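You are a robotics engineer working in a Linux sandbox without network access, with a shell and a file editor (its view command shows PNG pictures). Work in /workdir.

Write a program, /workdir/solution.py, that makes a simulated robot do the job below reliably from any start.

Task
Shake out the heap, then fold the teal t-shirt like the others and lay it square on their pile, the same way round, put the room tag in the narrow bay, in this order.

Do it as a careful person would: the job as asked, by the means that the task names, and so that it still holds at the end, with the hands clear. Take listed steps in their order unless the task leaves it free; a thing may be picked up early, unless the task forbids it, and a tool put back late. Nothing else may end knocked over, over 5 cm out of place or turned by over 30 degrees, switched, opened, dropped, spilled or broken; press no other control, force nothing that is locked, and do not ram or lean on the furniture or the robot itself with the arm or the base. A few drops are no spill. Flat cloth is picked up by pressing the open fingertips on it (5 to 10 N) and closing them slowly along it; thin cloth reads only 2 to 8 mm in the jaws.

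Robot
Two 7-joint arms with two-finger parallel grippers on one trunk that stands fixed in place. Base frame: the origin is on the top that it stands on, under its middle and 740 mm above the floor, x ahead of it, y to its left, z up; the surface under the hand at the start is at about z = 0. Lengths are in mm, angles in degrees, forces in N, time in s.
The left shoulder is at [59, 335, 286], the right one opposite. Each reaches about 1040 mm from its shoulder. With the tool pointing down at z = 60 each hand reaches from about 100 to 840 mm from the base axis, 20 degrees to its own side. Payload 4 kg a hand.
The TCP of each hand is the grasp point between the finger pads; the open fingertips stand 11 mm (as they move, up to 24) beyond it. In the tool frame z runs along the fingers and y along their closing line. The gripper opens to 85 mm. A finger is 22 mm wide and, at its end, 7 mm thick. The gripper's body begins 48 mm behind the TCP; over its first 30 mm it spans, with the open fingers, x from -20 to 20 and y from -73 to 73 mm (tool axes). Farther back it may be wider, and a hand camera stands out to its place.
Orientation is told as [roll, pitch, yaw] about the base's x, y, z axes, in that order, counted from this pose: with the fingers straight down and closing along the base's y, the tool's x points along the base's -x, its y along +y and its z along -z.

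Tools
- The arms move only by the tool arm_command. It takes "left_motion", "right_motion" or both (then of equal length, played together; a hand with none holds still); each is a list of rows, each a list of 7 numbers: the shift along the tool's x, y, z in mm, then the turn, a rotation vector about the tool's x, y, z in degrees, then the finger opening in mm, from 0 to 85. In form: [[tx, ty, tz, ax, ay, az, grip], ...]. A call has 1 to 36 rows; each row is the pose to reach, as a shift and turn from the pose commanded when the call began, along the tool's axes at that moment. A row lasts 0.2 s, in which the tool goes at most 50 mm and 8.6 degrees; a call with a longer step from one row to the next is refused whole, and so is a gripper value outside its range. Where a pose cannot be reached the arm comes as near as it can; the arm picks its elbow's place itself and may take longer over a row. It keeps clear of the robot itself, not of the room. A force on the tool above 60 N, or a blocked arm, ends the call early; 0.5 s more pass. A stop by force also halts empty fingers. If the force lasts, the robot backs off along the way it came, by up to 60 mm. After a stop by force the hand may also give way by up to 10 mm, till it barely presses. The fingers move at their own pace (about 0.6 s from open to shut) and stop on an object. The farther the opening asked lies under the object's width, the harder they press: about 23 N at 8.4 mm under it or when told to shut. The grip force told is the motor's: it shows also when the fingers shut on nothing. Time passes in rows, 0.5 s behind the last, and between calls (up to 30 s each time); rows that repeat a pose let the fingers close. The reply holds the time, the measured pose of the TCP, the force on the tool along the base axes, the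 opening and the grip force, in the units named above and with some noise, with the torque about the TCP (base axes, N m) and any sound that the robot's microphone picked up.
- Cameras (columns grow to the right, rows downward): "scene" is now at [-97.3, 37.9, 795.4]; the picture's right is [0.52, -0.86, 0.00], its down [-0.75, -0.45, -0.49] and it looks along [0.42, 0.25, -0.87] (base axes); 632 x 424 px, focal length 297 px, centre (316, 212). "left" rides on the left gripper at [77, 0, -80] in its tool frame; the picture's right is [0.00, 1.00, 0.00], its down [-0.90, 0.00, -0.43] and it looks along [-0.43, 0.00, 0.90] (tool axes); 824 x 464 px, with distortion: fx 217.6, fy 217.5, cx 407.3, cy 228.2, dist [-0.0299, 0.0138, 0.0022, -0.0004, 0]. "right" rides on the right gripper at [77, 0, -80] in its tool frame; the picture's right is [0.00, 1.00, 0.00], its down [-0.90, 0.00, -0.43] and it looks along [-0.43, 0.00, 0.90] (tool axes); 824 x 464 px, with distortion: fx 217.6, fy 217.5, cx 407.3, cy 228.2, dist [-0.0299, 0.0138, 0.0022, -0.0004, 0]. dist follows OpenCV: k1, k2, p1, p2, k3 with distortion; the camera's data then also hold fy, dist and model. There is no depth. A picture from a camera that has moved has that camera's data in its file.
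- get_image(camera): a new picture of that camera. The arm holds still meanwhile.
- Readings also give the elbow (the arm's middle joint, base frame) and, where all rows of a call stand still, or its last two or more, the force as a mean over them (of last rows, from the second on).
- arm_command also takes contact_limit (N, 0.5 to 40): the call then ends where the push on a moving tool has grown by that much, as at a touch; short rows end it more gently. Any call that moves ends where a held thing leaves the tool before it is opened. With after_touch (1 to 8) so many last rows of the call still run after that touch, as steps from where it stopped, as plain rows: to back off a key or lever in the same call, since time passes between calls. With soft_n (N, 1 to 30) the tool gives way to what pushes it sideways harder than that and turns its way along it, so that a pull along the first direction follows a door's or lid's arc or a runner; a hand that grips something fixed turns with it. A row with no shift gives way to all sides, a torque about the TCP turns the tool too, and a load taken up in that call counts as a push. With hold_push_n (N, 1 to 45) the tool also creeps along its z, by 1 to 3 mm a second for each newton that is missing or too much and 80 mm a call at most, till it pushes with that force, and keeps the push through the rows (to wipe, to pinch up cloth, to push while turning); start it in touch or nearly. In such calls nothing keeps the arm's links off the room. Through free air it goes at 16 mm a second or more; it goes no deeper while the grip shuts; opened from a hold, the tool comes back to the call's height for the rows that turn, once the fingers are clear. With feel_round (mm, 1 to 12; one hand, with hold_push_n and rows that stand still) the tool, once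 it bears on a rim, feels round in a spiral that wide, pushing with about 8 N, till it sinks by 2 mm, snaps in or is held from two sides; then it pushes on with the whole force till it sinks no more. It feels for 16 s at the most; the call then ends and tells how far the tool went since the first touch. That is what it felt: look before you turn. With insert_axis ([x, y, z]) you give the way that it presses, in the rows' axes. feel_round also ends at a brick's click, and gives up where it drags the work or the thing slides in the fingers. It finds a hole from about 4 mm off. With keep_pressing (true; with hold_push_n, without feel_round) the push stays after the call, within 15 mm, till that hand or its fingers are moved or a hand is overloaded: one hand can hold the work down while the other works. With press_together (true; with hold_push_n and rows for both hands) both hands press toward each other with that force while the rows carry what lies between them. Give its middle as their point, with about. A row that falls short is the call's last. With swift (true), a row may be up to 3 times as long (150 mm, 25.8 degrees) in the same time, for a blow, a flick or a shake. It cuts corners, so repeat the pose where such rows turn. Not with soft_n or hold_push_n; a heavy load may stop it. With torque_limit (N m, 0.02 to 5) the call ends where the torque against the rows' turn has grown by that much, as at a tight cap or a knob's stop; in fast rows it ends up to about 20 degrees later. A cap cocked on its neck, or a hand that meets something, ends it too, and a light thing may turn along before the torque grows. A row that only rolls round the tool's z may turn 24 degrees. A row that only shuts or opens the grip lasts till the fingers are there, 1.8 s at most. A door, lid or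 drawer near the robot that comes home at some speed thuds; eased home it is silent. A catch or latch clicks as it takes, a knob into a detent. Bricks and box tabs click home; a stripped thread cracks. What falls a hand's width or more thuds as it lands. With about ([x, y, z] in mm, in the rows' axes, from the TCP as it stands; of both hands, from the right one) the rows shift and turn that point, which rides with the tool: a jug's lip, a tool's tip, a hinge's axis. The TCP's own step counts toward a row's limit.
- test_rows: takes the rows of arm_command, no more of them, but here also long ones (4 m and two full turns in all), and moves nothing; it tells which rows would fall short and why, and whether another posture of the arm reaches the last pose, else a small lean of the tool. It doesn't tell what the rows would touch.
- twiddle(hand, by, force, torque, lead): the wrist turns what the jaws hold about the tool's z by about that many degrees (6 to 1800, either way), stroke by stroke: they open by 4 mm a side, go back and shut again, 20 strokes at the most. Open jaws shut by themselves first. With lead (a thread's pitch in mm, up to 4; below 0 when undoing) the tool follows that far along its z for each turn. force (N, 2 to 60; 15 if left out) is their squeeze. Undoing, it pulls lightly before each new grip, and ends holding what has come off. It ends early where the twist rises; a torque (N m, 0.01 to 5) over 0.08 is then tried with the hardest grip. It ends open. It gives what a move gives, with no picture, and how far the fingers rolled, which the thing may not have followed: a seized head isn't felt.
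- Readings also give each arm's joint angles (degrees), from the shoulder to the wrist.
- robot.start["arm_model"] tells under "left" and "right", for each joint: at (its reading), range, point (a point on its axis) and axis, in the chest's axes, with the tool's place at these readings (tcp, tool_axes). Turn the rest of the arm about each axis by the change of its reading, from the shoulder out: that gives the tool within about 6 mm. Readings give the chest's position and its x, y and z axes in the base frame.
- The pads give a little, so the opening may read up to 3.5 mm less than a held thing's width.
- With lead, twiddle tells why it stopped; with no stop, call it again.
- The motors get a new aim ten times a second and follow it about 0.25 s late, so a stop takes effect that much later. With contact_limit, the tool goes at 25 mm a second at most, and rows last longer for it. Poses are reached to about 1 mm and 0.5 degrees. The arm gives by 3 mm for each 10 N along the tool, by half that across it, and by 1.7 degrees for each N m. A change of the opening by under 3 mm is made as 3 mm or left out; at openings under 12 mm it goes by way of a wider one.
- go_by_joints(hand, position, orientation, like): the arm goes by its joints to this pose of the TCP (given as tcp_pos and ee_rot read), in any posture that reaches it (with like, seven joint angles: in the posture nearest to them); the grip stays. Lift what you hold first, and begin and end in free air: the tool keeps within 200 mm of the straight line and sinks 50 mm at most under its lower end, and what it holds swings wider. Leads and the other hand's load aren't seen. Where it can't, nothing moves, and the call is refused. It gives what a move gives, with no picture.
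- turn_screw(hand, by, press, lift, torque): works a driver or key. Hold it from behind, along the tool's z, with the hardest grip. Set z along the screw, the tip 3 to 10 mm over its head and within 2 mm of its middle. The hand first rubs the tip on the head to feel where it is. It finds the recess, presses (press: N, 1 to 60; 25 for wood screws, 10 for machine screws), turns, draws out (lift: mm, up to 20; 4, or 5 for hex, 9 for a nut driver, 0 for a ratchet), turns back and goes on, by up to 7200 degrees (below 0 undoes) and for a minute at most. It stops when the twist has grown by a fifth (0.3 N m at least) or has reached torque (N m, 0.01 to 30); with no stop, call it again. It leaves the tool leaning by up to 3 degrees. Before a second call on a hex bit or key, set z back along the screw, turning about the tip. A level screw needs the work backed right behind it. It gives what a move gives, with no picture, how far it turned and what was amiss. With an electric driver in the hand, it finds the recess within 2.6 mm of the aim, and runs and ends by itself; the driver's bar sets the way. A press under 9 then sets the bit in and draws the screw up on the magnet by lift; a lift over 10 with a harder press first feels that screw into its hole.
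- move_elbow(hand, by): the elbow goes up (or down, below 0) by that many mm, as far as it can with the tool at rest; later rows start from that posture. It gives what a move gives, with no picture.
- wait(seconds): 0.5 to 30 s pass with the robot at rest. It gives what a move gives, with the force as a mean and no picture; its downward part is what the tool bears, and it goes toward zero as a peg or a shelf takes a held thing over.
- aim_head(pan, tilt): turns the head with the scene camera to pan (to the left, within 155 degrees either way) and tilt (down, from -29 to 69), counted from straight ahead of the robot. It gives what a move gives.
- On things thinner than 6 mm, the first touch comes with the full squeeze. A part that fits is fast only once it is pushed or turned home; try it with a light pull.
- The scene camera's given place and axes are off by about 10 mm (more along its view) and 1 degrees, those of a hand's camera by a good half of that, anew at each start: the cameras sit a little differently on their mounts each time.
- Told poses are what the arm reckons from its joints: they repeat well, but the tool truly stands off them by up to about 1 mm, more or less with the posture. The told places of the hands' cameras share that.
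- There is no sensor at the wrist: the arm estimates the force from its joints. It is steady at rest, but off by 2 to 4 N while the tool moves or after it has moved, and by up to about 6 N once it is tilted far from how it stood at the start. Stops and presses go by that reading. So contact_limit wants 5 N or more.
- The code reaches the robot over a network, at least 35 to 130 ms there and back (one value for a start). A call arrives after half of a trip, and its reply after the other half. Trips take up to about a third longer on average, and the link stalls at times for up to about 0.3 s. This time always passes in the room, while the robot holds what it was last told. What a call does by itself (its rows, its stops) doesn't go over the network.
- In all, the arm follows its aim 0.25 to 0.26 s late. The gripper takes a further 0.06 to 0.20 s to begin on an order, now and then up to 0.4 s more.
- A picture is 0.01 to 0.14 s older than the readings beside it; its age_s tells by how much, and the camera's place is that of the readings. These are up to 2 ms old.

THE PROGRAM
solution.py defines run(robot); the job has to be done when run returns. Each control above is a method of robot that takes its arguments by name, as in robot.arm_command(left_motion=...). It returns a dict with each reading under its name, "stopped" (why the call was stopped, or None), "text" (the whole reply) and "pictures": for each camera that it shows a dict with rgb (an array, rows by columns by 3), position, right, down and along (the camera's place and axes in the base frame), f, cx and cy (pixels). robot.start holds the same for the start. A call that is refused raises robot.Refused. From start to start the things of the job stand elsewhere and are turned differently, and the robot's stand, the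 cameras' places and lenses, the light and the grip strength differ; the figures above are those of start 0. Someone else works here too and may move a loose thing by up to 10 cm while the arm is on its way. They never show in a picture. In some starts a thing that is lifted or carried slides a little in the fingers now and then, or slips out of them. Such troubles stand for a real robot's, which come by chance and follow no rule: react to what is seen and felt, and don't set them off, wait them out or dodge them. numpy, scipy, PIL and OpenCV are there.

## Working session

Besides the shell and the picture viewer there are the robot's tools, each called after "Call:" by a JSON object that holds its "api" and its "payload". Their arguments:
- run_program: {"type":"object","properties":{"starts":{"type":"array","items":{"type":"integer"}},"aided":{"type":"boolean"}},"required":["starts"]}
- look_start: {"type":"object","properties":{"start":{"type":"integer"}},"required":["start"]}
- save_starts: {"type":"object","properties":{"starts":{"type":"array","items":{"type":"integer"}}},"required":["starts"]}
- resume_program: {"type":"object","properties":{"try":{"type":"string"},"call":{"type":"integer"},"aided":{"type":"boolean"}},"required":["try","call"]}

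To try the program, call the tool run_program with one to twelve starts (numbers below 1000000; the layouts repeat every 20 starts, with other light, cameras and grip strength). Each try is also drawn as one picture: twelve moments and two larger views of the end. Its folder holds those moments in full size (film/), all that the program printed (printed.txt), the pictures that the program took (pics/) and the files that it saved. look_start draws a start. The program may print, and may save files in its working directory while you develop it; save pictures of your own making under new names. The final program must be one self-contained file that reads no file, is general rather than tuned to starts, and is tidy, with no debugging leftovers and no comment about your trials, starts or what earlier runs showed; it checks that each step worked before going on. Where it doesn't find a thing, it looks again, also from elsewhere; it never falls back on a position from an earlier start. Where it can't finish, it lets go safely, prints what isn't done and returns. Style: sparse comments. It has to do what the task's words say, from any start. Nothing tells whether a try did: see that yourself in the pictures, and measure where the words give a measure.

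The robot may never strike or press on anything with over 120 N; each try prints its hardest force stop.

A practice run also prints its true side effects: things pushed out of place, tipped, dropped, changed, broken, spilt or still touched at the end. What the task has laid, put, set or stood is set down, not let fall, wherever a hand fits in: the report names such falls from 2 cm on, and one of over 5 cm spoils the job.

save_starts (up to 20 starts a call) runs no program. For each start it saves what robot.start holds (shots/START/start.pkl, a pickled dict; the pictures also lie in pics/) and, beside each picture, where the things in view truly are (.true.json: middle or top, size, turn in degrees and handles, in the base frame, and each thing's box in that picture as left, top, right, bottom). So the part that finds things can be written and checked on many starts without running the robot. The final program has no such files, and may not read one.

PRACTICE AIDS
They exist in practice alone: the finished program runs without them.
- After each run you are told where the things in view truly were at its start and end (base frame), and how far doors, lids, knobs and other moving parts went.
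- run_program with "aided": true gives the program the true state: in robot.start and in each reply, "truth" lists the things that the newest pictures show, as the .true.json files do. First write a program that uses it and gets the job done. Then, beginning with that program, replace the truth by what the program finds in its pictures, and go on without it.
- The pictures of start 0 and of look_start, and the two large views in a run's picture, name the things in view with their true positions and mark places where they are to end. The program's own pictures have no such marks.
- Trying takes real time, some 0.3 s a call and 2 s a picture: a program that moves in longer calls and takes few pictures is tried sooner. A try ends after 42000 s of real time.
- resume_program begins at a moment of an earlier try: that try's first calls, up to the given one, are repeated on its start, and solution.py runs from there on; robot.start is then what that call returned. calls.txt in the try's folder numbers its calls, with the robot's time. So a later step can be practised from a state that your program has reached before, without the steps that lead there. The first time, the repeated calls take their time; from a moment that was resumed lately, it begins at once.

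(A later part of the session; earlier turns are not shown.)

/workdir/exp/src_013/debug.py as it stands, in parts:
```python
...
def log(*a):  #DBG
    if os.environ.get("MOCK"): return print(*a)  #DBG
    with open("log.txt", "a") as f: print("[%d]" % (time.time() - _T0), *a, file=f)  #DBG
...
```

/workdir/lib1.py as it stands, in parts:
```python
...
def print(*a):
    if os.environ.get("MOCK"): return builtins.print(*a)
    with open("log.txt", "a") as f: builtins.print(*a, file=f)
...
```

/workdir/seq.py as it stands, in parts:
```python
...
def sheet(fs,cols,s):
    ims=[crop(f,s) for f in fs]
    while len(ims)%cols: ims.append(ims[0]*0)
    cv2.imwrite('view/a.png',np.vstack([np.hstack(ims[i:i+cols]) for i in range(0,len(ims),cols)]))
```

Call:
{"api": "run_program", "payload": {"starts": [13,0,10,11,15,16,12,7,19,1], "aided": true}}

```text
start 13: the program ran to its end; ended at 253 s after 135 calls; force stops 0; side effects: none; picture: runs/013_start13/film.png
truly, at the start (base frame, mm): teal t-shirt middle [459.0, 553.0, 32.0], its own corners (two of the hem, then the upper outer ends) [[407.0, 493.0, 1.0], [452.0, 551.0, 1.0], [564.0, 519.0, 1.0], [366.0, 568.0, 1.0]], the middle of its top edge [534.0, 597.0, 5.0], 21% lying open; room tag middle [161.0, -336.0, 9.0], turned 43.0 degrees; narrow bay top [675.0, 133.0, 6.0], turned 36.0 degrees; folded yellow t-shirt middle [587.0, 258.0, 37.0], turned 37.0 degrees; red tape gun middle [303.0, 650.0, 29.0], turned 45.0 degrees; folded red t-shirt middle [587.0, 267.0, 16.0], turned 35.0 degrees; washing tray middle [601.0, 235.0, 9.0], turned 36.0 degrees
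truly, at the end (base frame, mm): teal t-shirt middle [596.0, 254.0, 61.0], its own corners (two of the hem, then the upper outer ends) [[536.0, 308.0, 62.0], [574.0, 323.0, 64.0], [670.0, 268.0, 56.0], [555.0, 258.0, 56.0]], the middle of its top edge [528.0, 338.0, 49.0], 28% lying open; room tag middle [664.0, 127.0, 15.0], turned 38.0 degrees; narrow bay top [684.0, 144.0, 6.0], turned 38.0 degrees; folded yellow t-shirt middle [591.0, 265.0, 37.0], turned 38.0 degrees; folded red t-shirt middle [589.0, 273.0, 16.0], turned 37.0 degrees; washing tray middle [606.0, 243.0, 9.0], turned 38.0 degrees

start 0: the program ran to its end; ended at 209 s after 108 calls; force stops 0; side effects: none; picture: runs/013_start0/film.png
truly, at the start (base frame, mm): teal t-shirt middle [423.0, 682.0, 32.0], its own corners (two of the hem, then the upper outer ends) [[364.0, 628.0, 1.0], [415.0, 680.0, 1.0], [523.0, 636.0, 1.0], [331.0, 707.0, 1.0]], the middle of its top edge [502.0, 717.0, 5.0], 20% lying open; room tag middle [129.0, -157.0, 9.0], turned 73.0 degrees; narrow bay top [671.0, 315.0, 6.0], turned 40.0 degrees; folded yellow t-shirt middle [574.0, 433.0, 37.0], turned 41.0 degrees; folded red t-shirt middle [570.0, 440.0, 16.0], turned 40.0 degrees; washing tray middle [589.0, 411.0, 9.0], turned 40.0 degrees; red tape gun middle [267.0, 827.0, 29.0], turned 45.0 degrees
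truly, at the end (base frame, mm): teal t-shirt middle [582.0, 430.0, 61.0], its own corners (two of the hem, then the upper outer ends) [[506.0, 445.0, 62.0], [556.0, 507.0, 58.0], [586.0, 458.0, 55.0], [556.0, 466.0, 54.0]], the middle of its top edge [498.0, 505.0, 49.0], 28% lying open; room tag middle [656.0, 303.0, 15.0], turned 41.0 degrees; narrow bay top [674.0, 318.0, 6.0], turned 41.0 degrees; folded yellow t-shirt middle [575.0, 435.0, 37.0], turned 42.0 degrees; folded red t-shirt middle [571.0, 441.0, 16.0], turned 40.0 degrees; washing tray middle [590.0, 413.0, 9.0], turned 41.0 degrees

start 10: the program ran to its end; ended at 269 s after 131 calls; force stops 0; side effects: none; picture: runs/013_start10/film.png
truly, at the start (base frame, mm): teal t-shirt middle [480.0, 705.0, 32.0], its own corners (two of the hem, then the upper outer ends) [[422.0, 651.0, 1.0], [472.0, 703.0, 1.0], [581.0, 660.0, 1.0], [389.0, 729.0, 1.0]], the middle of its top edge [559.0, 741.0, 5.0], 21% lying open; room tag middle [142.0, -180.0, 9.0], turned 33.0 degrees; narrow bay top [694.0, 290.0, 6.0], turned 47.0 degrees; red tape gun middle [303.0, 791.0, 29.0], turned 45.0 degrees; folded yellow t-shirt middle [584.0, 397.0, 37.0], turned 47.0 degrees; folded red t-shirt middle [575.0, 401.0, 16.0], turned 46.0 degrees; washing tray middle [602.0, 377.0, 9.0], turned 47.0 degrees
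truly, at the end (base frame, mm): teal t-shirt middle [593.0, 394.0, 62.0], its own corners (two of the hem, then the upper outer ends) [[508.0, 428.0, 63.0], [567.0, 457.0, 62.0], [604.0, 463.0, 59.0], [574.0, 432.0, 69.0]], the middle of its top edge [522.0, 455.0, 54.0], 28% lying open; room tag middle [678.0, 272.0, 15.0], turned 46.0 degrees; narrow bay top [695.0, 291.0, 6.0], turned 46.0 degrees; folded yellow t-shirt middle [586.0, 399.0, 37.0], turned 47.0 degrees; folded red t-shirt middle [578.0, 403.0, 16.0], turned 46.0 degrees; washing tray middle [604.0, 379.0, 9.0], turned 46.0 degrees

start 11: the program ran to its end; ended at 220 s after 112 calls; force stops 0; side effects: none; picture: runs/013_start11/film.png
truly, at the start (base frame, mm): teal t-shirt middle [509.0, 675.0, 32.0], its own corners (two of the hem, then the upper outer ends) [[458.0, 614.0, 1.0], [502.0, 673.0, 1.0], [615.0, 644.0, 1.0], [415.0, 688.0, 1.0]], the middle of its top edge [583.0, 721.0, 5.0], 21% lying open; room tag middle [185.0, -243.0, 9.0], turned 27.0 degrees; narrow bay top [768.0, 278.0, 6.0], turned 58.0 degrees; folded yellow t-shirt middle [639.0, 360.0, 37.0], turned 59.0 degrees; red tape gun middle [338.0, 756.0, 29.0], turned 45.0 degrees; folded red t-shirt middle [627.0, 359.0, 16.0], turned 58.0 degrees
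truly, at the end (base frame, mm): teal t-shirt middle [654.0, 353.0, 62.0], its own corners (two of the hem, then the upper outer ends) [[560.0, 366.0, 56.0], [599.0, 419.0, 62.0], [638.0, 391.0, 59.0], [683.0, 340.0, 53.0]], the middle of its top edge [555.0, 387.0, 51.0], 28% lying open; room tag middle [757.0, 256.0, 15.0], turned 59.0 degrees; narrow bay top [768.0, 278.0, 6.0], turned 58.0 degrees; folded yellow t-shirt middle [639.0, 360.0, 37.0], turned 59.0 degrees; folded red t-shirt middle [627.0, 359.0, 16.0], turned 58.0 degrees; washing tray middle [660.0, 344.0, 9.0], turned 58.0 degrees

start 15: the program ran to its end; ended at 212 s after 109 calls; force stops 0; side effects: none; picture: runs/013_start15/film.png
truly, at the start (base frame, mm): teal t-shirt middle [464.0, 656.0, 32.0], its own corners (two of the hem, then the upper outer ends) [[411.0, 597.0, 1.0], [457.0, 654.0, 1.0], [569.0, 620.0, 1.0], [371.0, 672.0, 1.0]], the middle of its top edge [540.0, 699.0, 5.0], 21% lying open; room tag middle [143.0, -198.0, 9.0], turned 42.0 degrees; narrow bay top [714.0, 287.0, 6.0], turned 51.0 degrees; folded yellow t-shirt middle [596.0, 385.0, 37.0], turned 52.0 degrees; red tape gun middle [303.0, 791.0, 29.0], turned 45.0 degrees; folded red t-shirt middle [585.0, 387.0, 16.0], turned 50.0 degrees; washing tray middle [615.0, 367.0, 9.0], turned 51.0 degrees
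truly, at the end (base frame, mm): teal t-shirt middle [600.0, 379.0, 62.0], its own corners (two of the hem, then the upper outer ends) [[528.0, 416.0, 57.0], [558.0, 454.0, 74.0], [619.0, 451.0, 60.0], [558.0, 359.0, 57.0]], the middle of its top edge [522.0, 437.0, 57.0], 25% lying open; room tag middle [699.0, 266.0, 15.0], turned 51.0 degrees; narrow bay top [714.0, 287.0, 6.0], turned 51.0 degrees; folded yellow t-shirt middle [596.0, 385.0, 37.0], turned 52.0 degrees; folded red t-shirt middle [585.0, 387.0, 16.0], turned 50.0 degrees; washing tray middle [615.0, 367.0, 9.0], turned 51.0 degrees

start 16: the program ran to its end; ended at 247 s after 120 calls; force stops 0; side effects: none; picture: runs/013_start16/film.png
truly, at the start (base frame, mm): teal t-shirt middle [534.0, 619.0, 32.0], its own corners (two of the hem, then the upper outer ends) [[485.0, 557.0, 1.0], [527.0, 617.0, 1.0], [641.0, 591.0, 1.0], [440.0, 629.0, 1.0]], the middle of its top edge [606.0, 667.0, 5.0], 20% lying open; room tag middle [220.0, -255.0, 9.0], turned 29.0 degrees; narrow bay top [788.0, 236.0, 6.0], turned 54.0 degrees; red tape gun middle [373.0, 720.0, 29.0], turned 45.0 degrees
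truly, at the end (base frame, mm): teal t-shirt middle [678.0, 317.0, 61.0], its own corners (two of the hem, then the upper outer ends) [[590.0, 356.0, 59.0], [625.0, 375.0, 58.0], [676.0, 364.0, 57.0], [669.0, 247.0, 57.0]], the middle of its top edge [588.0, 369.0, 53.0], 27% lying open; room tag middle [770.0, 215.0, 15.0], turned 55.0 degrees; narrow bay top [788.0, 236.0, 6.0], turned 54.0 degrees; folded yellow t-shirt middle [666.0, 329.0, 37.0], turned 54.0 degrees; folded red t-shirt middle [654.0, 329.0, 16.0], turned 53.0 degrees; washing tray middle [686.0, 311.0, 9.0], turned 54.0 degrees

start 12: the program ran to its end; ended at 306 s after 134 calls; force stops 0; side effects: none; picture: runs/013_start12/film.png
truly, at the start (base frame, mm): teal t-shirt middle [532.0, 620.0, 32.0], its own corners (two of the hem, then the upper outer ends) [[475.0, 565.0, 1.0], [525.0, 618.0, 1.0], [634.0, 577.0, 1.0], [440.0, 643.0, 1.0]], the middle of its top edge [610.0, 657.0, 5.0], 21% lying open; room tag middle [220.0, -271.0, 9.0], turned 58.0 degrees; narrow bay top [753.0, 194.0, 6.0], turned 35.0 degrees; red tape gun middle [373.0, 720.0, 29.0], turned 45.0 degrees; folded yellow t-shirt middle [667.0, 320.0, 37.0], turned 36.0 degrees; folded red t-shirt middle [666.0, 329.0, 16.0], turned 34.0 degrees; washing tray middle [680.0, 297.0, 9.0], turned 35.0 degrees
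truly, at the end (base frame, mm): teal t-shirt middle [404.0, 52.0, 6.0], its own corners (two of the hem, then the upper outer ends) [[343.0, -213.0, 2.0], [180.0, 23.0, 2.0], [325.0, 230.0, 1.0], [569.0, -18.0, 1.0]], the middle of its top edge [534.0, 179.0, 2.0], 89% lying open; room tag middle [734.0, 179.0, 15.0], turned 35.0 degrees; narrow bay top [753.0, 194.0, 6.0], turned 35.0 degrees; folded yellow t-shirt middle [667.0, 320.0, 37.0], turned 36.0 degrees; folded red t-shirt middle [666.0, 329.0, 16.0], turned 34.0 degrees; washing tray middle [680.0, 297.0, 9.0], turned 35.0 degrees
Not done: folding the shirt and laying it on the pile, as the shirt does not come to lie open.

start 7: the program ran to its end; ended at 326 s after 156 calls; force stops 0; side effects: none; picture: runs/013_start7/film.png
truly, at the start (base frame, mm): teal t-shirt middle [532.0, 611.0, 32.0], its own corners (two of the hem, then the upper outer ends) [[479.0, 552.0, 1.0], [525.0, 608.0, 1.0], [637.0, 575.0, 1.0], [439.0, 627.0, 1.0]], the middle of its top edge [608.0, 653.0, 5.0], 21% lying open; room tag middle [221.0, -273.0, 9.0], turned 40.0 degrees; narrow bay top [749.0, 190.0, 6.0], turned 37.0 degrees; red tape gun middle [373.0, 720.0, 29.0], turned 45.0 degrees; folded yellow t-shirt middle [660.0, 315.0, 37.0], turned 37.0 degrees; folded red t-shirt middle [659.0, 324.0, 16.0], turned 36.0 degrees; washing tray middle [674.0, 292.0, 9.0], turned 37.0 degrees
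truly, at the end (base frame, mm): teal t-shirt middle [672.0, 302.0, 62.0], its own corners (two of the hem, then the upper outer ends) [[608.0, 333.0, 54.0], [654.0, 373.0, 59.0], [690.0, 345.0, 58.0], [610.0, 297.0, 60.0]], the middle of its top edge [605.0, 390.0, 49.0], 29% lying open; room tag middle [728.0, 174.0, 15.0], turned 36.0 degrees; narrow bay top [749.0, 190.0, 6.0], turned 37.0 degrees; folded yellow t-shirt middle [660.0, 315.0, 37.0], turned 37.0 degrees; folded red t-shirt middle [659.0, 324.0, 16.0], turned 36.0 degrees; washing tray middle [674.0, 292.0, 9.0], turned 37.0 degrees

start 19: the program ran to its end; ended at 402 s after 183 calls; force stops 0; side effects: none; picture: runs/013_start19/film.png
truly, at the start (base frame, mm): teal t-shirt middle [471.0, 701.0, 32.0], its own corners (two of the hem, then the upper outer ends) [[419.0, 641.0, 1.0], [464.0, 699.0, 1.0], [577.0, 667.0, 1.0], [378.0, 715.0, 1.0]], the middle of its top edge [546.0, 745.0, 5.0], 20% lying open; room tag middle [128.0, -195.0, 9.0], turned 31.0 degrees; narrow bay top [681.0, 290.0, 6.0], turned 46.0 degrees; red tape gun middle [303.0, 791.0, 29.0], turned 45.0 degrees; folded yellow t-shirt middle [572.0, 397.0, 37.0], turned 47.0 degrees; folded red t-shirt middle [564.0, 402.0, 16.0], turned 46.0 degrees; washing tray middle [590.0, 377.0, 9.0], turned 46.0 degrees
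truly, at the end (base frame, mm): teal t-shirt middle [424.0, 149.0, 7.0], its own corners (two of the hem, then the upper outer ends) [[652.0, 63.0, -62.0], [376.0, -8.0, 6.0], [299.0, 283.0, 1.0], [361.0, -24.0, 4.0]], the middle of its top edge [321.0, 236.0, 2.0], 50% lying open; room tag middle [666.0, 272.0, 15.0], turned 47.0 degrees; narrow bay top [681.0, 290.0, 6.0], turned 46.0 degrees; folded yellow t-shirt middle [572.0, 397.0, 37.0], turned 47.0 degrees; folded red t-shirt middle [564.0, 402.0, 16.0], turned 46.0 degrees; washing tray middle [590.0, 377.0, 9.0], turned 46.0 degrees
Not done: folding the shirt and laying it on the pile, as the shirt does not come to lie open.

start 1: the program ran to its end; ended at 665 s after 389 calls; force stops 0; side effects: none; picture: runs/013_start1/film.png
truly, at the start (base frame, mm): teal t-shirt middle [498.0, 695.0, 32.0], its own corners (two of the hem, then the upper outer ends) [[448.0, 634.0, 1.0], [491.0, 693.0, 1.0], [604.0, 665.0, 1.0], [404.0, 706.0, 1.0]], the middle of its top edge [571.0, 742.0, 5.0], 21% lying open; room tag middle [144.0, -195.0, 9.0], turned 26.0 degrees; narrow bay top [697.0, 267.0, 6.0], turned 44.0 degrees; red tape gun middle [303.0, 791.0, 29.0], turned 45.0 degrees; folded yellow t-shirt middle [592.0, 378.0, 37.0], turned 45.0 degrees; folded red t-shirt middle [587.0, 383.0, 16.0], turned 43.0 degrees; washing tray middle [609.0, 358.0, 9.0], turned 44.0 degrees
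truly, at the end (base frame, mm): teal t-shirt middle [356.0, 130.0, 10.0], its own corners (two of the hem, then the upper outer ends) [[214.0, -33.0, 14.0], [192.0, -11.0, 18.0], [361.0, 238.0, 22.0], [478.0, 138.0, 22.0]], the middle of its top edge [491.0, 272.0, 2.0], 48% lying open; room tag middle [236.0, 27.0, 15.0], turned 25.0 degrees; narrow bay top [698.0, 268.0, 6.0], turned 44.0 degrees; folded yellow t-shirt middle [593.0, 379.0, 37.0], turned 45.0 degrees; folded red t-shirt middle [587.0, 384.0, 16.0], turned 44.0 degrees; washing tray middle [610.0, 359.0, 9.0], turned 44.0 degrees
Not done: folding the shirt and laying it on the pile, as spoilt.
Not done: putting the tag in the narrow bay, as the room tag is nowhere to be seen.
```

```bash
cd /workdir; for n in 13 0 10 11 15 16 12 7 19 1; do echo "=== $n"; grep -E 'SETBACK|FLIP|FIT|OPEN|SEAM|PACKAGE|FINAL|TAG IN|TEXT|STRIP' runs/013_start$n/log.txt | cut -c1-170; done
```

```text
=== 13
[964] FIT [544. 186.] 40 954
[1292] FIT [ 206. -181.] 226 1224
[1292] SEAM [1.6]
[1626] FIT [495. 121.] 42 1218
[1626] SEAM [0.34 0.3 ]
[1626] OPEN sides [ 158. -158.] angle 43.6 41 y -418.0 15.0 hem -415.0 x -198.0 198.0 area 137227
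[1948] STRIP [340. -22.] 40.4 437 177
[2159] PACKAGE [ 244. -106.] 40.0 222 179 x -92.0 92.0 full 0.93
[2805] PACKAGE [587. 259.] 308.8 222 196 x -102.0 102.0 full 0.95
[2805] FINAL beyond (left right collar fold) [11.  2. -3. -3.] box [ 5. -0.] 0.0
TEXT stopped in row 1 (left hand): the force on the tool changed by as much as was asked; the commanded pose now lies on the row's line, as far along as the tool got | t:
[2902] SETBACK the fingers missed the tag
[2992] TAG IN BAY (array([26., -2.]), 0)
=== 0
[910] FIT [566. 353.] 44 846
[1289] FIT [195.  20.] 226 1458
[1289] SEAM [1.76 1.7 ]
[1665] FIT [476. 321.] 42 996
[1665] SEAM [0.13]
[1665] OPEN sides [ 149. -148.] angle 41.7 42 y -413.0 14.0 hem -410.0 x -210.0 216.0 area 133620
[2001] STRIP [307. 189.] 39.4 435 165
[2244] PACKAGE [202. 102.] 39.1 228 164 x -85.0 87.0 full 0.92
[2858] PACKAGE [578. 437.] 312.4 229 188 x -99.0 100.0 full 0.95
[2858] FINAL beyond (left right collar fold) [ 1.  8.  1. -0.] box [-3.  1.] -0.2
TEXT stopped in row 1 (left hand): the force on the tool changed by as much as was asked; the commanded pose now lies on the row's line, as far along as the tool got | t:
[2941] TAG IN BAY (array([24., -1.]), 0)
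=== 10
[1029] FIT [585. 306.] 40 840
[1396] FIT [218. -30.] 226 1146
[1396] SEAM [1.39 0.97]
[1752] FIT [515. 283.] 46 696
[2009] FIT [193.  -1.] 220 1128
[2009] SEAM [1.8  1.78]
[2308] FIT [514. 275.] 42 972
[2308] SEAM [0.24]
[2308] OPEN sides [ 156. -155.] angle 44.7 44 y -417.0 14.0 hem -408.0 x -202.0 188.0 area 131668
[2835] STRIP [356. 124.] 45.5 442 171
[3157] PACKAGE [268.  31.] 48.0 219 175 x -91.0 89.0 full 0.92
[3712] PACKAGE [590. 394.] 320.8 223 199 x -108.0 110.0 full 0.93
[3712] FINAL beyond (left right collar fold) [18.  9. -3. -3.] box [ 1. -3.] 3.2
[3794] TAG IN BAY (array([26., -3.]), 0)
=== 11
[1013] FIT [572. 291.] 40 996
[1371] FIT [226. -78.] 224 1398
[1371] SEAM [1.72 1.67]
[1720] FIT [519. 226.] 44 1194
[1720] SEAM [0.34 0.47]
[1720] OPEN sides [ 159. -159.] angle 44.9 43 y -418.0 16.0 hem -417.0 x -229.0 214.0 area 137428
[2018] STRIP [368.  83.] 45.9 441 185
[2226] PACKAGE [275. -11.] 47.0 227 184 x -98.0 100.0 full 0.91
[2968] PACKAGE [644. 360.] 330.9 223 195 x -101.0 101.0 full 0.92
[2968] FINAL beyond (left right collar fold) [ 4.  6. -6.  2.] box [-2. -3.] 0.9
[3058] TAG IN BAY (array([26., -2.]), 0)
=== 15
[964] FIT [570. 287.] 40 858
[1346] FIT [197. -34.] 224 1368
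[1346] SEAM [1.72 1.77]
[1713] FIT [481. 276.] 46 1092
[1713] SEAM [0.13 0.46]
[1713] OPEN sides [ 153. -152.] angle 43.4 40 y -415.0 16.0 hem -413.0 x -200.0 190.0 area 133900
[2048] STRIP [338. 118.] 43.7 436 170
[2285] PACKAGE [243.  28.] 45.3 220 172 x -89.0 93.0 full 0.92
[2927] PACKAGE [593. 379.] 323.3 225 184 x -94.0 95.0 full 0.92
[2927] FINAL beyond (left right collar fold) [ 4. -4.  2. -3.] box [4. 2.] 0.5
[3023] TAG IN BAY (array([26., -2.]), 0)
=== 16
[1087] FIT [581. 287.] 40 834
[1436] FIT [ 256. -129.] 226 1146
[1436] SEAM [1.72 1.68]
[1799] FIT [554. 174.] 46 924
[1799] SEAM [0.34 0.5 ]
[1799] OPEN sides [ 145. -145.] angle 45.8 46 y -419.0 11.0 hem -412.0 x -202.0 200.0 area 129356
[2058] FIT [547. 178.] 44 1098
[2058] SEAM [0.39 0.61]
[2058] OPEN sides [ 156. -156.] angle 45.2 45 y -423.0 13.0 hem -417.0 x -202.0 205.0 area 135901
[2442] STRIP [397.  28.] 45.1 439 170
[2788] PACKAGE [307. -69.] 49.7 225 176 x -89.0 90.0 full 0.91
[3361] PACKAGE [669. 320.] 326.8 225 194 x -103.0 103.0 full 0.91
[3361] FINAL beyond (left right collar fold) [14.  2. -5.  1.] box [ 3. -5.] 1.7
[3454] TAG IN BAY (array([28.,  1.]), 2)
=== 12
[1004] FIT [224. 153.] 186 798
[1004] SEAM [1.04 1.  ]
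[1402] FIT [549. 195.] 42 822
[1402] SEAM [0.35 0.48]
[1402] OPEN sides [ 130. -130.] angle 47.1 37 y -433.0 23.0 hem -399.0 x -190.0 158.0 area 114872
[1764] FIT [558. 186.] 44 1002
[1764] SEAM [0.47 0.43]
[1764] OPEN sides [ 160. -159.] angle 46.5 46 y -416.0 13.0 hem -408.0 x -200.0 188.0 area 129223
[2047] FIT [ 283. -131.] 228 1212
[2047] SEAM [1.72 1.67]
[2047] FLIP 1
[2504] FIT [ 606. -161.] 314 906
[2947] FIT [ 269. -136.] 228 1500
[2947] SEAM [0.63 0.69]
[2947] FLIP 1
[3379] FIT [ 563. -165.] 308 858
[3763] FIT [ 236. -105.] 222 1248
[3763] SEAM [1.81 1.79]
[4021] SETBACK the shirt does not come to lie open
TEXT stopped in row 1 (left hand): the force on the tool changed by as much as was asked; the commanded pose now lies on the row's line, as far along as the tool got | t:
[4112] TAG IN BAY (array([24., -3.]), 0)
=== 7
[946] FIT [572. 293.] 40 984
[1308] FIT [ 262. -122.] 226 1458
[1308] SEAM [1.76 1.78]
[1308] FLIP 1
[1720] FIT [ 551. -174.] 306 852
[2039] FIT [ 261. -128.] 224 1476
[2039] SEAM [0.4  0.44]
[2039] FLIP 1
[2392] FIT [ 577. -150.] 310 834
[2847] FIT [ 262. -122.] 226 1452
[2847] SEAM [1.77 1.78]
[3193] FIT [557. 173.] 44 918
[3193] SEAM [0.37 0.53]
[3193] OPEN sides [ 150. -150.] angle 44.4 43 y -414.0 14.0 hem -405.0 x -188.0 206.0 area 131179
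[3628] STRIP [401.  32.] 44.7 425 173
[3897] PACKAGE [296. -74.] 45.6 236 171 x -91.0 91.0 full 0.90
[4344] PACKAGE [668. 308.] 305.4 232 196 x -103.0 104.0 full 0.93
[4344] FINAL beyond (left right collar fold) [ 2. 17. -5.  8.] box [-4. -7.] -2.4
[4404] TAG IN BAY (array([29., -2.]), 0)
=== 19
[933] FIT [572. 311.] 44 888
[1310] FIT [213. -36.] 226 1392
[1310] SEAM [1.69 1.79]
[1676] FIT [495. 272.] 42 1164
[1676] SEAM [0.31 0.28]
[1676] OPEN sides [ 156. -156.] angle 42.9 41 y -415.0 15.0 hem -410.0 x -199.0 210.0 area 136602
[1992] SETBACK spoilt
[2002] FIT [ 526. -161.] 312 516
[2412] FIT [258. 387.] 134 696
[3406] FIT [277. 152.] 176 654
[3406] SEAM [0.48 0.45]
[3818] FIT [499. 266.] 46 900
[3818] SEAM [1.07]
[4131] FIT [491. 279.] 46 1050
[4131] SEAM [1.55]
[4131] FLIP -1
[4382] FIT [146. 228.] 146 786
[4382] SEAM [1.43 1.47]
[4483] FIT [148. 216.] 148 774
[4483] SEAM [1.42 1.23]
[4719] FIT [516. 298.] 56 618
[5172] SETBACK the shirt does not come to lie open
[5251] TAG IN BAY (array([25., -2.]), 1)
=== 1
[1033] FIT [572. 314.] 44 894
[1382] FIT [209. -39.] 228 1170
[1382] SEAM [1.76 1.79]
[1716] FIT [501. 273.] 44 1062
[1962] FIT [218. -45.] 230 1044
[1962] SEAM [0.43 0.36]
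[1962] FLIP 1
[2281] FIT [474. -82.] 304 870
[2717] FIT [197. -45.] 226 882
[3080] FIT [211. -52.] 224 762
[3430] FIT [201. -35.] 224 756
[3767] SETBACK the shirt does not come to lie open
[3782] FIT [192. -17.] 226 738
[4061] FIT [200. -29.] 224 864
[4265] FIT [197. -30.] 224 876
[4265] SEAM [0.35 0.09]
[4265] FLIP 1
[4501] FIT [518. -64.] 310 840
[4696] FIT [199. -24.] 224 1284
[4696] SEAM [1.73 1.42]
[4881] FIT [485. 273.] 46 1122
[4881] SEAM [0.49]
[4881] OPEN sides [ 156. -156.] angle 45.8 43 y -422.0 15.0 hem -416.0 x -168.0 182.0 area 132196
[5113] SETBACK spoilt
[5147] SETBACK the fingers missed the tag
TEXT stopped in row 1 (left hand): the force on the tool changed by as much as was asked; the commanded pose now lies on the row's line, as far along as the tool got | t:
[5250] SETBACK the tag is not where it was
[5336] SETBACK the room tag is nowhere to be seen
[5443] SETBACK the room tag is nowhere to be seen
[5544] SETBACK the room tag is nowhere to be seen
[5628] SETBACK the room tag is nowhere to be seen
[5694] SETBACK the room tag is nowhere to be seen
[5766] SETBACK the room tag is nowhere to be seen
```

```bash
cd /workdir && cat fin.py seq.py; python fin.py 013 'final' 4 170 1.3
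```

```text
import sys,glob,cv2,numpy as np,os,msheet,re
# crops round the outline drawn in the snaps
def crop(f,half=190,s=1.3):
    im=cv2.imread(f);m=(im[...,2]>200)&(im[...,1]<60)&(im[...,0]<60)
    t=(im[...,0].astype(int)-im[...,2]>40)&(im[...,1].astype(int)-im[...,2]>40)
    r,c=np.nonzero(t);x,y=-150+1.5*np.median(r),-600+1.5*np.median(c);u,v=(x+y)/2**.5,(y-x)/2**.5
    o=msheet.rot(im,u-half,u+half,v-half,v+half,s)[:int(2*half/s),:int(2*half/s)].copy();cv2.putText(o,f.split('/')[-2][9:]+' '+os.path.basename(f)[:-4],(4,14),0,0.45,(255,255,255),1);return o
def sheet(fs,cols,**k):
    ims=[crop(f,**k) for f in fs]
    while len(ims)%cols: ims.append(ims[0]*0)
    cv2.imwrite('view/a.png',np.vstack([np.hstack(ims[i:i+cols]) for i in range(0,len(ims),cols)]))
if __name__=='__main__':
    sheet([f for f in sorted(glob.glob('runs/%s_start*/s*.jpg'%sys.argv[1])) if re.search(sys.argv[2],f)],int(sys.argv[3]),half=float(sys.argv[4]),s=float(sys.argv[5]))
import sys,glob,cv2,numpy as np,os,msheet,re
def crop(f,s):
    o=msheet.rot(cv2.imread(f),0,620,-540,80,s)[:int(620/s),:int(620/s)].copy();cv2.putText(o,f.split('/')[-2][9:]+' '+os.path.basename(f)[:-4],(4,14),0,0.45,(255,255,255),1);return o
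def sheet(fs,cols,s):
    ims=[crop(f,s) for f in fs]
    while len(ims)%cols: ims.append(ims[0]*0)
    cv2.imwrite('view/a.png',np.vstack([np.hstack(ims[i:i+cols]) for i in range(0,len(ims),cols)]))
```

View /workdir/view/a.png

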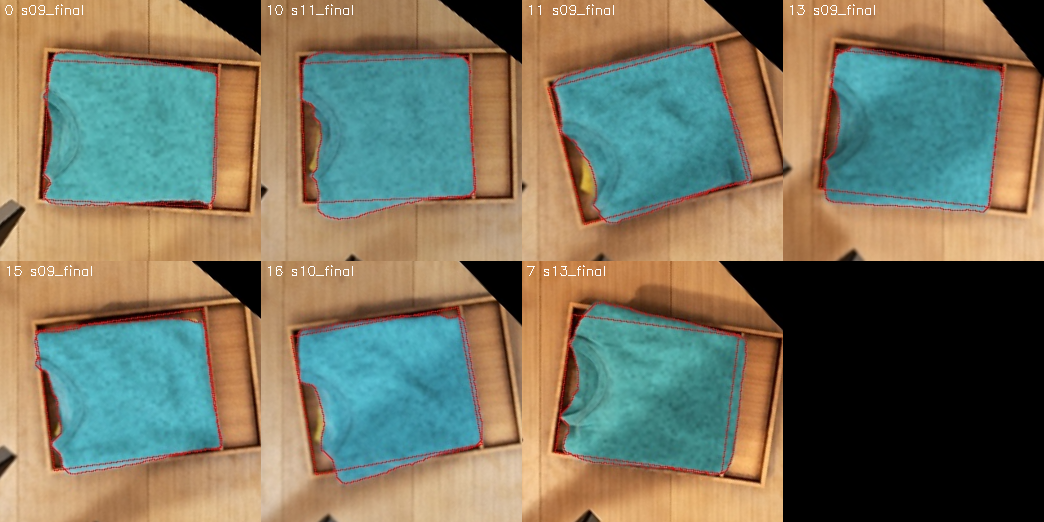

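```bash
cd /workdir && python -c "
import seq,glob
fs=sorted(glob.glob('runs/013_start1/s*.jpg'));print(len(fs));seq.sheet(fs[:20],5,1.9)"; grep -E 'COLLAR|FIT|SEAM|FLIP|OPEN' runs/013_start1/log.txt | cut -c1-150
```

```text
18
[1033] FIT [572. 314.] 44 894
[1382] FIT [209. -39.] 228 1170
[1382] COLLAR 1.91 -2 gap 2 hem 5 shoulder 11 9
[1382] SEAM [1.76 1.79]
[1716] FIT [501. 273.] 44 1062
[1716] COLLAR 5.64 -1 gap 26 hem 11 shoulder 22 8
[1962] FIT [218. -45.] 230 1044
[1962] COLLAR 6.49 -4 gap 8 hem 9 shoulder 14 13
[1962] SEAM [0.43 0.36]
[1962] FLIP 1
[2281] FIT [474. -82.] 304 870
[2281] COLLAR 3.39 7 gap 26 hem 4 shoulder 23 26
[2717] FIT [197. -45.] 226 882
[2717] COLLAR 2.83 -19 gap 23 hem 15 shoulder 49 6
[3080] FIT [211. -52.] 224 762
[3080] COLLAR 2.73 -17 gap 30 hem 7 shoulder 45 20
[3430] FIT [201. -35.] 224 756
[3430] COLLAR 2.68 -16 gap 30 hem 9 shoulder 45 21
[3782] FIT [192. -17.] 226 738
[3782] COLLAR 4.94 -11 gap 36 hem 9 shoulder 26 17
[4061] FIT [200. -29.] 224 864
[4061] COLLAR 4.45 -7 gap 23 hem 7 shoulder 20 10
[4265] FIT [197. -30.] 224 876
[4265] COLLAR 4.45 -8 gap 22 hem 6 shoulder 21 10
[4265] SEAM [0.35 0.09]
[4265] FLIP 1
[4501] FIT [518. -64.] 310 840
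[4696] FIT [199. -24.] 224 1284
[4696] COLLAR 1.14 -1 gap 2 hem 6 shoulder 7 7
[4696] SEAM [1.73 1.42]
[4881] FIT [485. 273.] 46 1122
[4881] COLLAR 0.89 -3 gap 4 hem 6 shoulder 11 4
[4881] SEAM [0.49]
[4881] OPEN sides [ 156. -156.] angle 45.8 43 y -422.0 15.0 hem -416.0 x -168.0 182.0 area 132196
```

View /workdir/view/a.png

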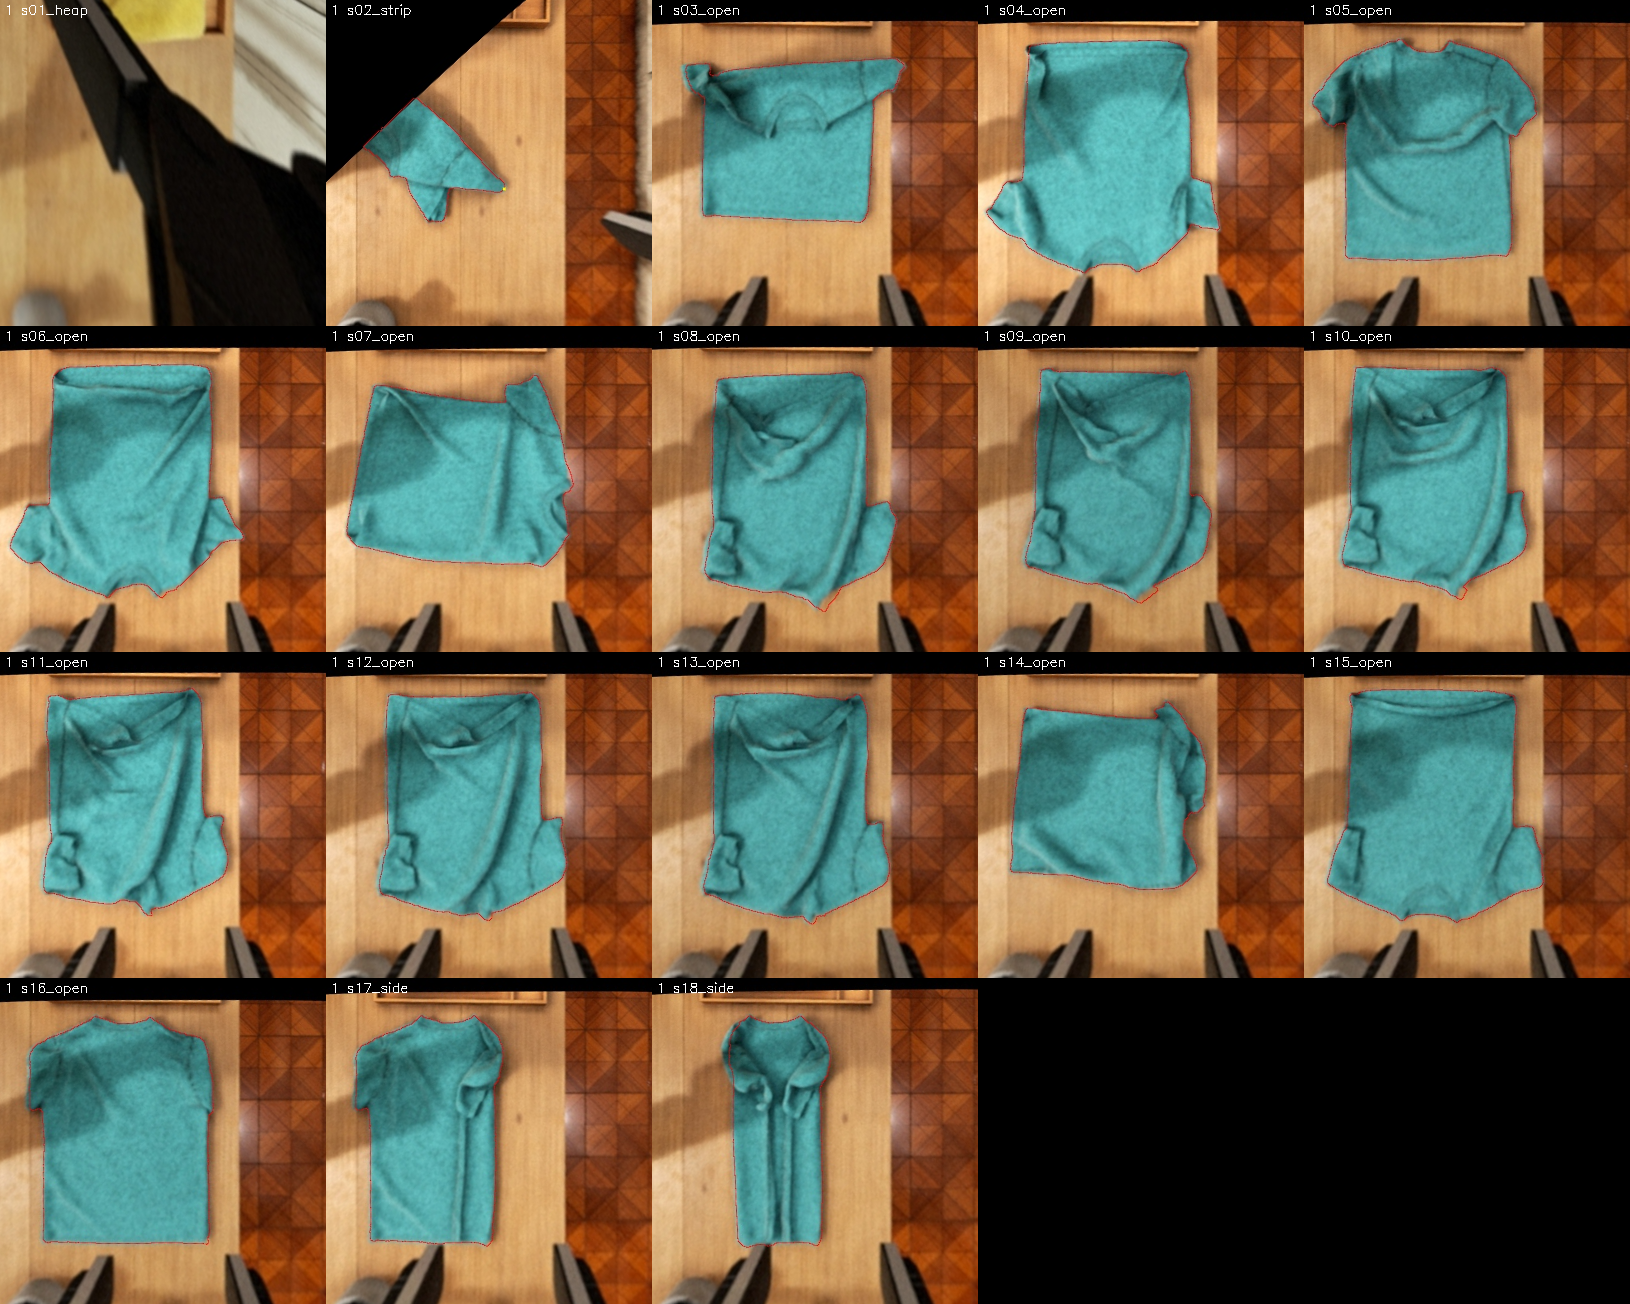

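```bash
cd /workdir && python -c "
import seq,glob
fs=[f for n in (19,10) for f in sorted(glob.glob('runs/013_start%d/s*.jpg'%n))[2:] if 'final' not in f];print(len(fs));seq.sheet(fs[:28],7,2.4)"; grep -E 'COLLAR|FIT|SEAM|FLIP|OPEN|TEXT' runs/013_start19/log.txt | cut -c1-150
```

```text
25
[933] FIT [572. 311.] 44 888
[1310] FIT [213. -36.] 226 1392
[1310] COLLAR 1.25 0 gap 3 hem 5 shoulder 8 7
[1310] SEAM [1.69 1.79]
[1676] FIT [495. 272.] 42 1164
[1676] COLLAR 1.6 -1 gap 13 hem 3 shoulder 18 5
[1676] SEAM [0.31 0.28]
[1676] OPEN sides [ 156. -156.] angle 42.9 41 y -415.0 15.0 hem -410.0 x -199.0 210.0 area 136602
[2002] FIT [ 526. -161.] 312 516
[2412] FIT [258. 387.] 134 696
[2412] COLLAR 14.26 -32 gap 56 hem 46 shoulder 72 85
[3406] FIT [277. 152.] 176 654
[3406] COLLAR 0.91 -3 gap 3 hem 200 shoulder 5 4
[3406] SEAM [0.48 0.45]
[3818] FIT [499. 266.] 46 900
[3818] COLLAR 6.92 6 gap 11 hem 39 shoulder 15 11
[3818] SEAM [1.07]
[4131] FIT [491. 279.] 46 1050
[4131] COLLAR 0.68 1 gap 4 hem 6 shoulder 11 6
[4131] SEAM [1.55]
[4131] FLIP -1
[4382] FIT [146. 228.] 146 786
[4382] COLLAR 0.86 -1 gap 4 hem 54 shoulder 35 33
[4382] SEAM [1.43 1.47]
[4483] FIT [148. 216.] 148 774
[4483] COLLAR 0.92 0 gap 3 hem 61 shoulder 36 40
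[4483] SEAM [1.42 1.23]
[4719] FIT [516. 298.] 56 618
```

View /workdir/view/a.png

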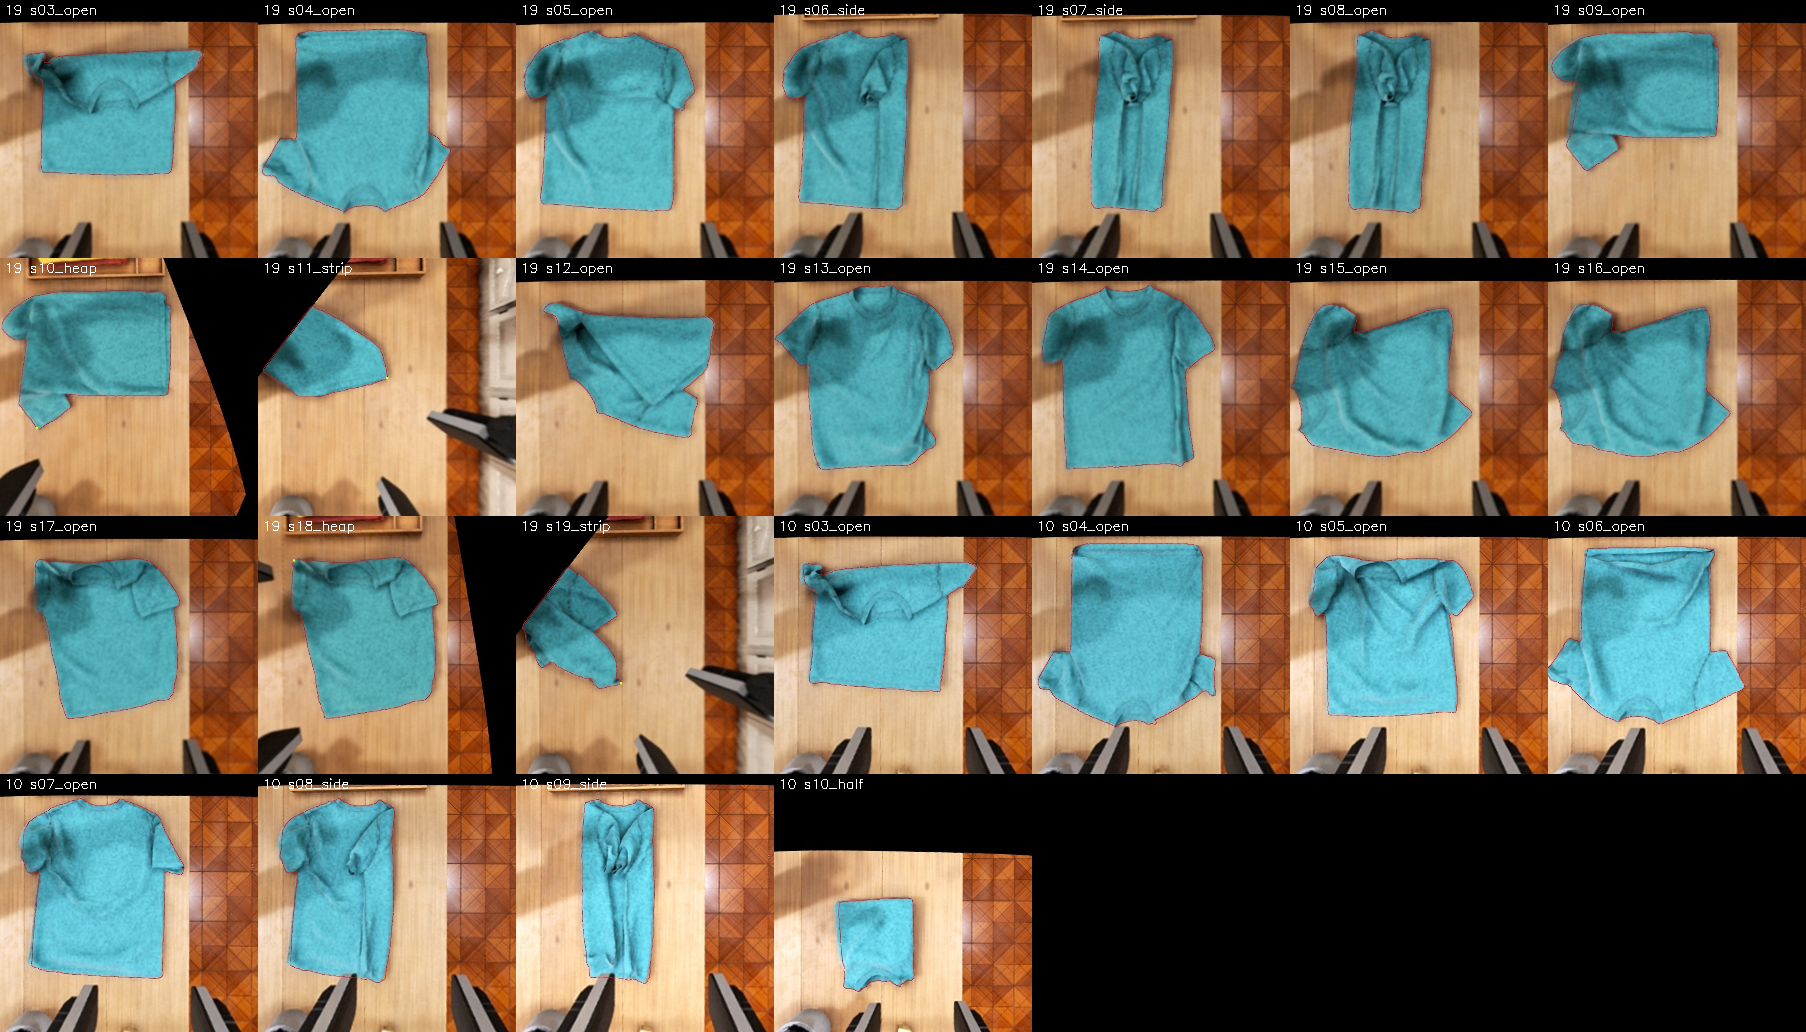

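```bash
cd /workdir && ls runs/013_start10 runs/013_start10/film | head -50; for n in 13 0 10 11 15 16 7; do echo "== $n"; grep -E 'TRUTH' runs/013_start$n/log.txt | tail -2 | cut -c1-330; done
```

```text
runs/013_start10:
calls.txt
film
film.png
log.txt
pics
printed.txt
s01_heap.jpg
s02_strip.jpg
s03_open.jpg
s04_open.jpg
s05_open.jpg
s06_open.jpg
s07_open.jpg
s08_side.jpg
s09_side.jpg
s10_half.jpg
s11_final.jpg
solution.py

runs/013_start10/film:
00_0s.png
01_20s.png
02_40s.png
03_59s.png
04_81s.png
05_99s.png
06_127s.png
07_152s.png
08_180s.png
09_214s.png
10_242s.png
11_269s.png
== 13
[2940] TRUTH left [[536, 308, 62], [574, 323, 64], [670, 268, 56], [555, 258, 56], [528, 338, 49]] 0.28 82.0 [[721.0, 228.0, 64.0], [593.0, 393.0, 70.0], [453.0, 271.0, 69.0], [582.0, 123.0, 61.0]]
[2991] TRUTH left [[536, 308, 62], [574, 323, 64], [670, 268, 56], [555, 258, 56], [528, 338, 49]] 0.28 82.0 [[721.0, 228.0, 64.0], [593.0, 393.0, 70.0], [453.0, 271.0, 69.0], [582.0, 123.0, 61.0]]
== 0
[2885] TRUTH left [[506, 445, 62], [556, 507, 58], [586, 458, 55], [556, 466, 54], [498, 505, 49]] 0.28 82.0 [[586.0, 299.0, 57.0], [706.0, 410.0, 68.0], [583.0, 573.0, 64.0], [438.0, 449.0, 63.0]]
[2941] TRUTH left [[506, 445, 62], [556, 507, 58], [586, 458, 55], [556, 466, 54], [498, 505, 49]] 0.28 82.0 [[586.0, 299.0, 57.0], [706.0, 410.0, 68.0], [583.0, 573.0, 64.0], [438.0, 449.0, 63.0]]
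== 10
[3737] TRUTH left [[508, 428, 63], [567, 457, 62], [604, 463, 59], [574, 432, 69], [522, 455, 54]] 0.28 85.0 [[607.0, 264.0, 60.0], [723.0, 392.0, 52.0], [586.0, 538.0, 50.0], [454.0, 377.0, 67.0]]
[3793] TRUTH left [[508, 428, 63], [567, 457, 62], [604, 463, 59], [574, 432, 69], [522, 455, 54]] 0.28 85.0 [[607.0, 264.0, 60.0], [723.0, 392.0, 52.0], [586.0, 538.0, 50.0], [454.0, 377.0, 67.0]]
== 11
[3001] TRUTH left [[560, 366, 56], [599, 419, 62], [638, 391, 59], [683, 340, 53], [555, 387, 51]] 0.28 83.0 [[688.0, 224.0, 70.0], [774.0, 380.0, 62.0], [608.0, 489.0, 69.0], [523.0, 317.0, 63.0]]
[3057] TRUTH left [[560, 366, 56], [599, 419, 62], [638, 391, 59], [683, 340, 53], [555, 387, 51]] 0.28 83.0 [[688.0, 224.0, 70.0], [774.0, 380.0, 62.0], [608.0, 489.0, 69.0], [523.0, 317.0, 63.0]]
== 15
[2951] TRUTH left [[528, 416, 57], [558, 454, 74], [619, 451, 60], [558, 359, 57], [522, 437, 57]] 0.25 85.0 [[629.0, 249.0, 67.0], [727.0, 379.0, 63.0], [570.0, 512.0, 74.0], [465.0, 364.0, 63.0]]
[3023] TRUTH left [[528, 416, 57], [558, 454, 74], [619, 451, 60], [558, 359, 57], [522, 437, 57]] 0.25 85.0 [[629.0, 249.0, 67.0], [727.0, 379.0, 63.0], [570.0, 512.0, 74.0], [465.0, 364.0, 63.0]]
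== 16
[3389] TRUTH left [[590, 356, 59], [625, 375, 58], [676, 364, 57], [669, 247, 57], [588, 369, 53]] 0.27 82.0 [[708.0, 194.0, 56.0], [803.0, 324.0, 62.0], [648.0, 460.0, 61.0], [539.0, 286.0, 56.0]]
[3454] TRUTH left [[590, 356, 59], [625, 375, 58], [676, 364, 57], [669, 247, 57], [588, 369, 53]] 0.27 82.0 [[708.0, 194.0, 56.0], [803.0, 324.0, 62.0], [648.0, 460.0, 61.0], [539.0, 286.0, 56.0]]
== 7
[4364] TRUTH left [[608, 333, 54], [654, 373, 59], [690, 345, 58], [610, 297, 60], [605, 390, 49]] 0.29 85.0 [[800.0, 274.0, 67.0], [694.0, 446.0, 47.0], [534.0, 335.0, 64.0], [663.0, 175.0, 56.0]]
[4404] TRUTH left [[608, 333, 54], [654, 373, 59], [690, 345, 58], [610, 297, 60], [605, 390, 49]] 0.29 85.0 [[800.0, 274.0, 67.0], [694.0, 446.0, 47.0], [534.0, 335.0, 64.0], [663.0, 175.0, 56.0]]
```

```bash
cd /workdir && cat > chk.py <<'EOF'
import numpy as np,re,sys,json
Y={13:(591,265,38),0:(575,435,42),10:(586,399,47),11:(639,360,59),15:(596,385,52),16:(666,329,54),7:(660,315,37)}
for n,(x,y,a) in Y.items():
    l=[l for l in open(f'runs/013_start{n}/log.txt') if 'TRUTH' in l][-1]
    m=re.findall(r'\[\[.*?\]\]',l);own,c=[np.array(eval(k)) for k in m]
    R=np.array([[np.cos(np.radians(a)),np.sin(np.radians(a))],[-np.sin(np.radians(a)),np.cos(np.radians(a))]])
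    print(n,'corners',((c[:,:2]-(x,y))@R.T).round().astype(int).tolist(),'own',((own[:,:2]-(x,y))@R.T).round().astype(int).tolist())
EOF
python chk.py
```

```text
13 corners [[80, -109], [80, 100], [-105, 90], [-95, -106]] own [[-17, 68], [22, 56], [64, -46], [-33, 17], [-5, 96]]
0 corners [[-83, -108], [81, -106], [98, 97], [-92, 102]] own [[-45, 54], [34, 66], [24, 10], [7, 36], [-10, 104]]
10 corners [[-84, -107], [88, -105], [102, 95], [-106, 82]] own [[-32, 77], [29, 53], [59, 30], [16, 31], [-3, 85]]
11 corners [[-91, -112], [87, -105], [95, 93], [-97, 77]] own [[-36, 71], [30, 65], [26, 17], [6, -48], [-20, 86]]
15 corners [[-87, -110], [76, -107], [84, 99], [-97, 90]] own [[-17, 73], [31, 72], [66, 23], [-44, 14], [-5, 90]]
16 corners [[-85, -113], [76, -114], [95, 92], [-109, 77]] own [[-23, 77], [13, 60], [34, 12], [-65, -51], [-13, 87]]
7 corners [[87, -117], [106, 84], [-89, 92], [-82, -114]] own [[-31, 46], [30, 50], [42, 6], [-51, 16], [1, 93]]
```

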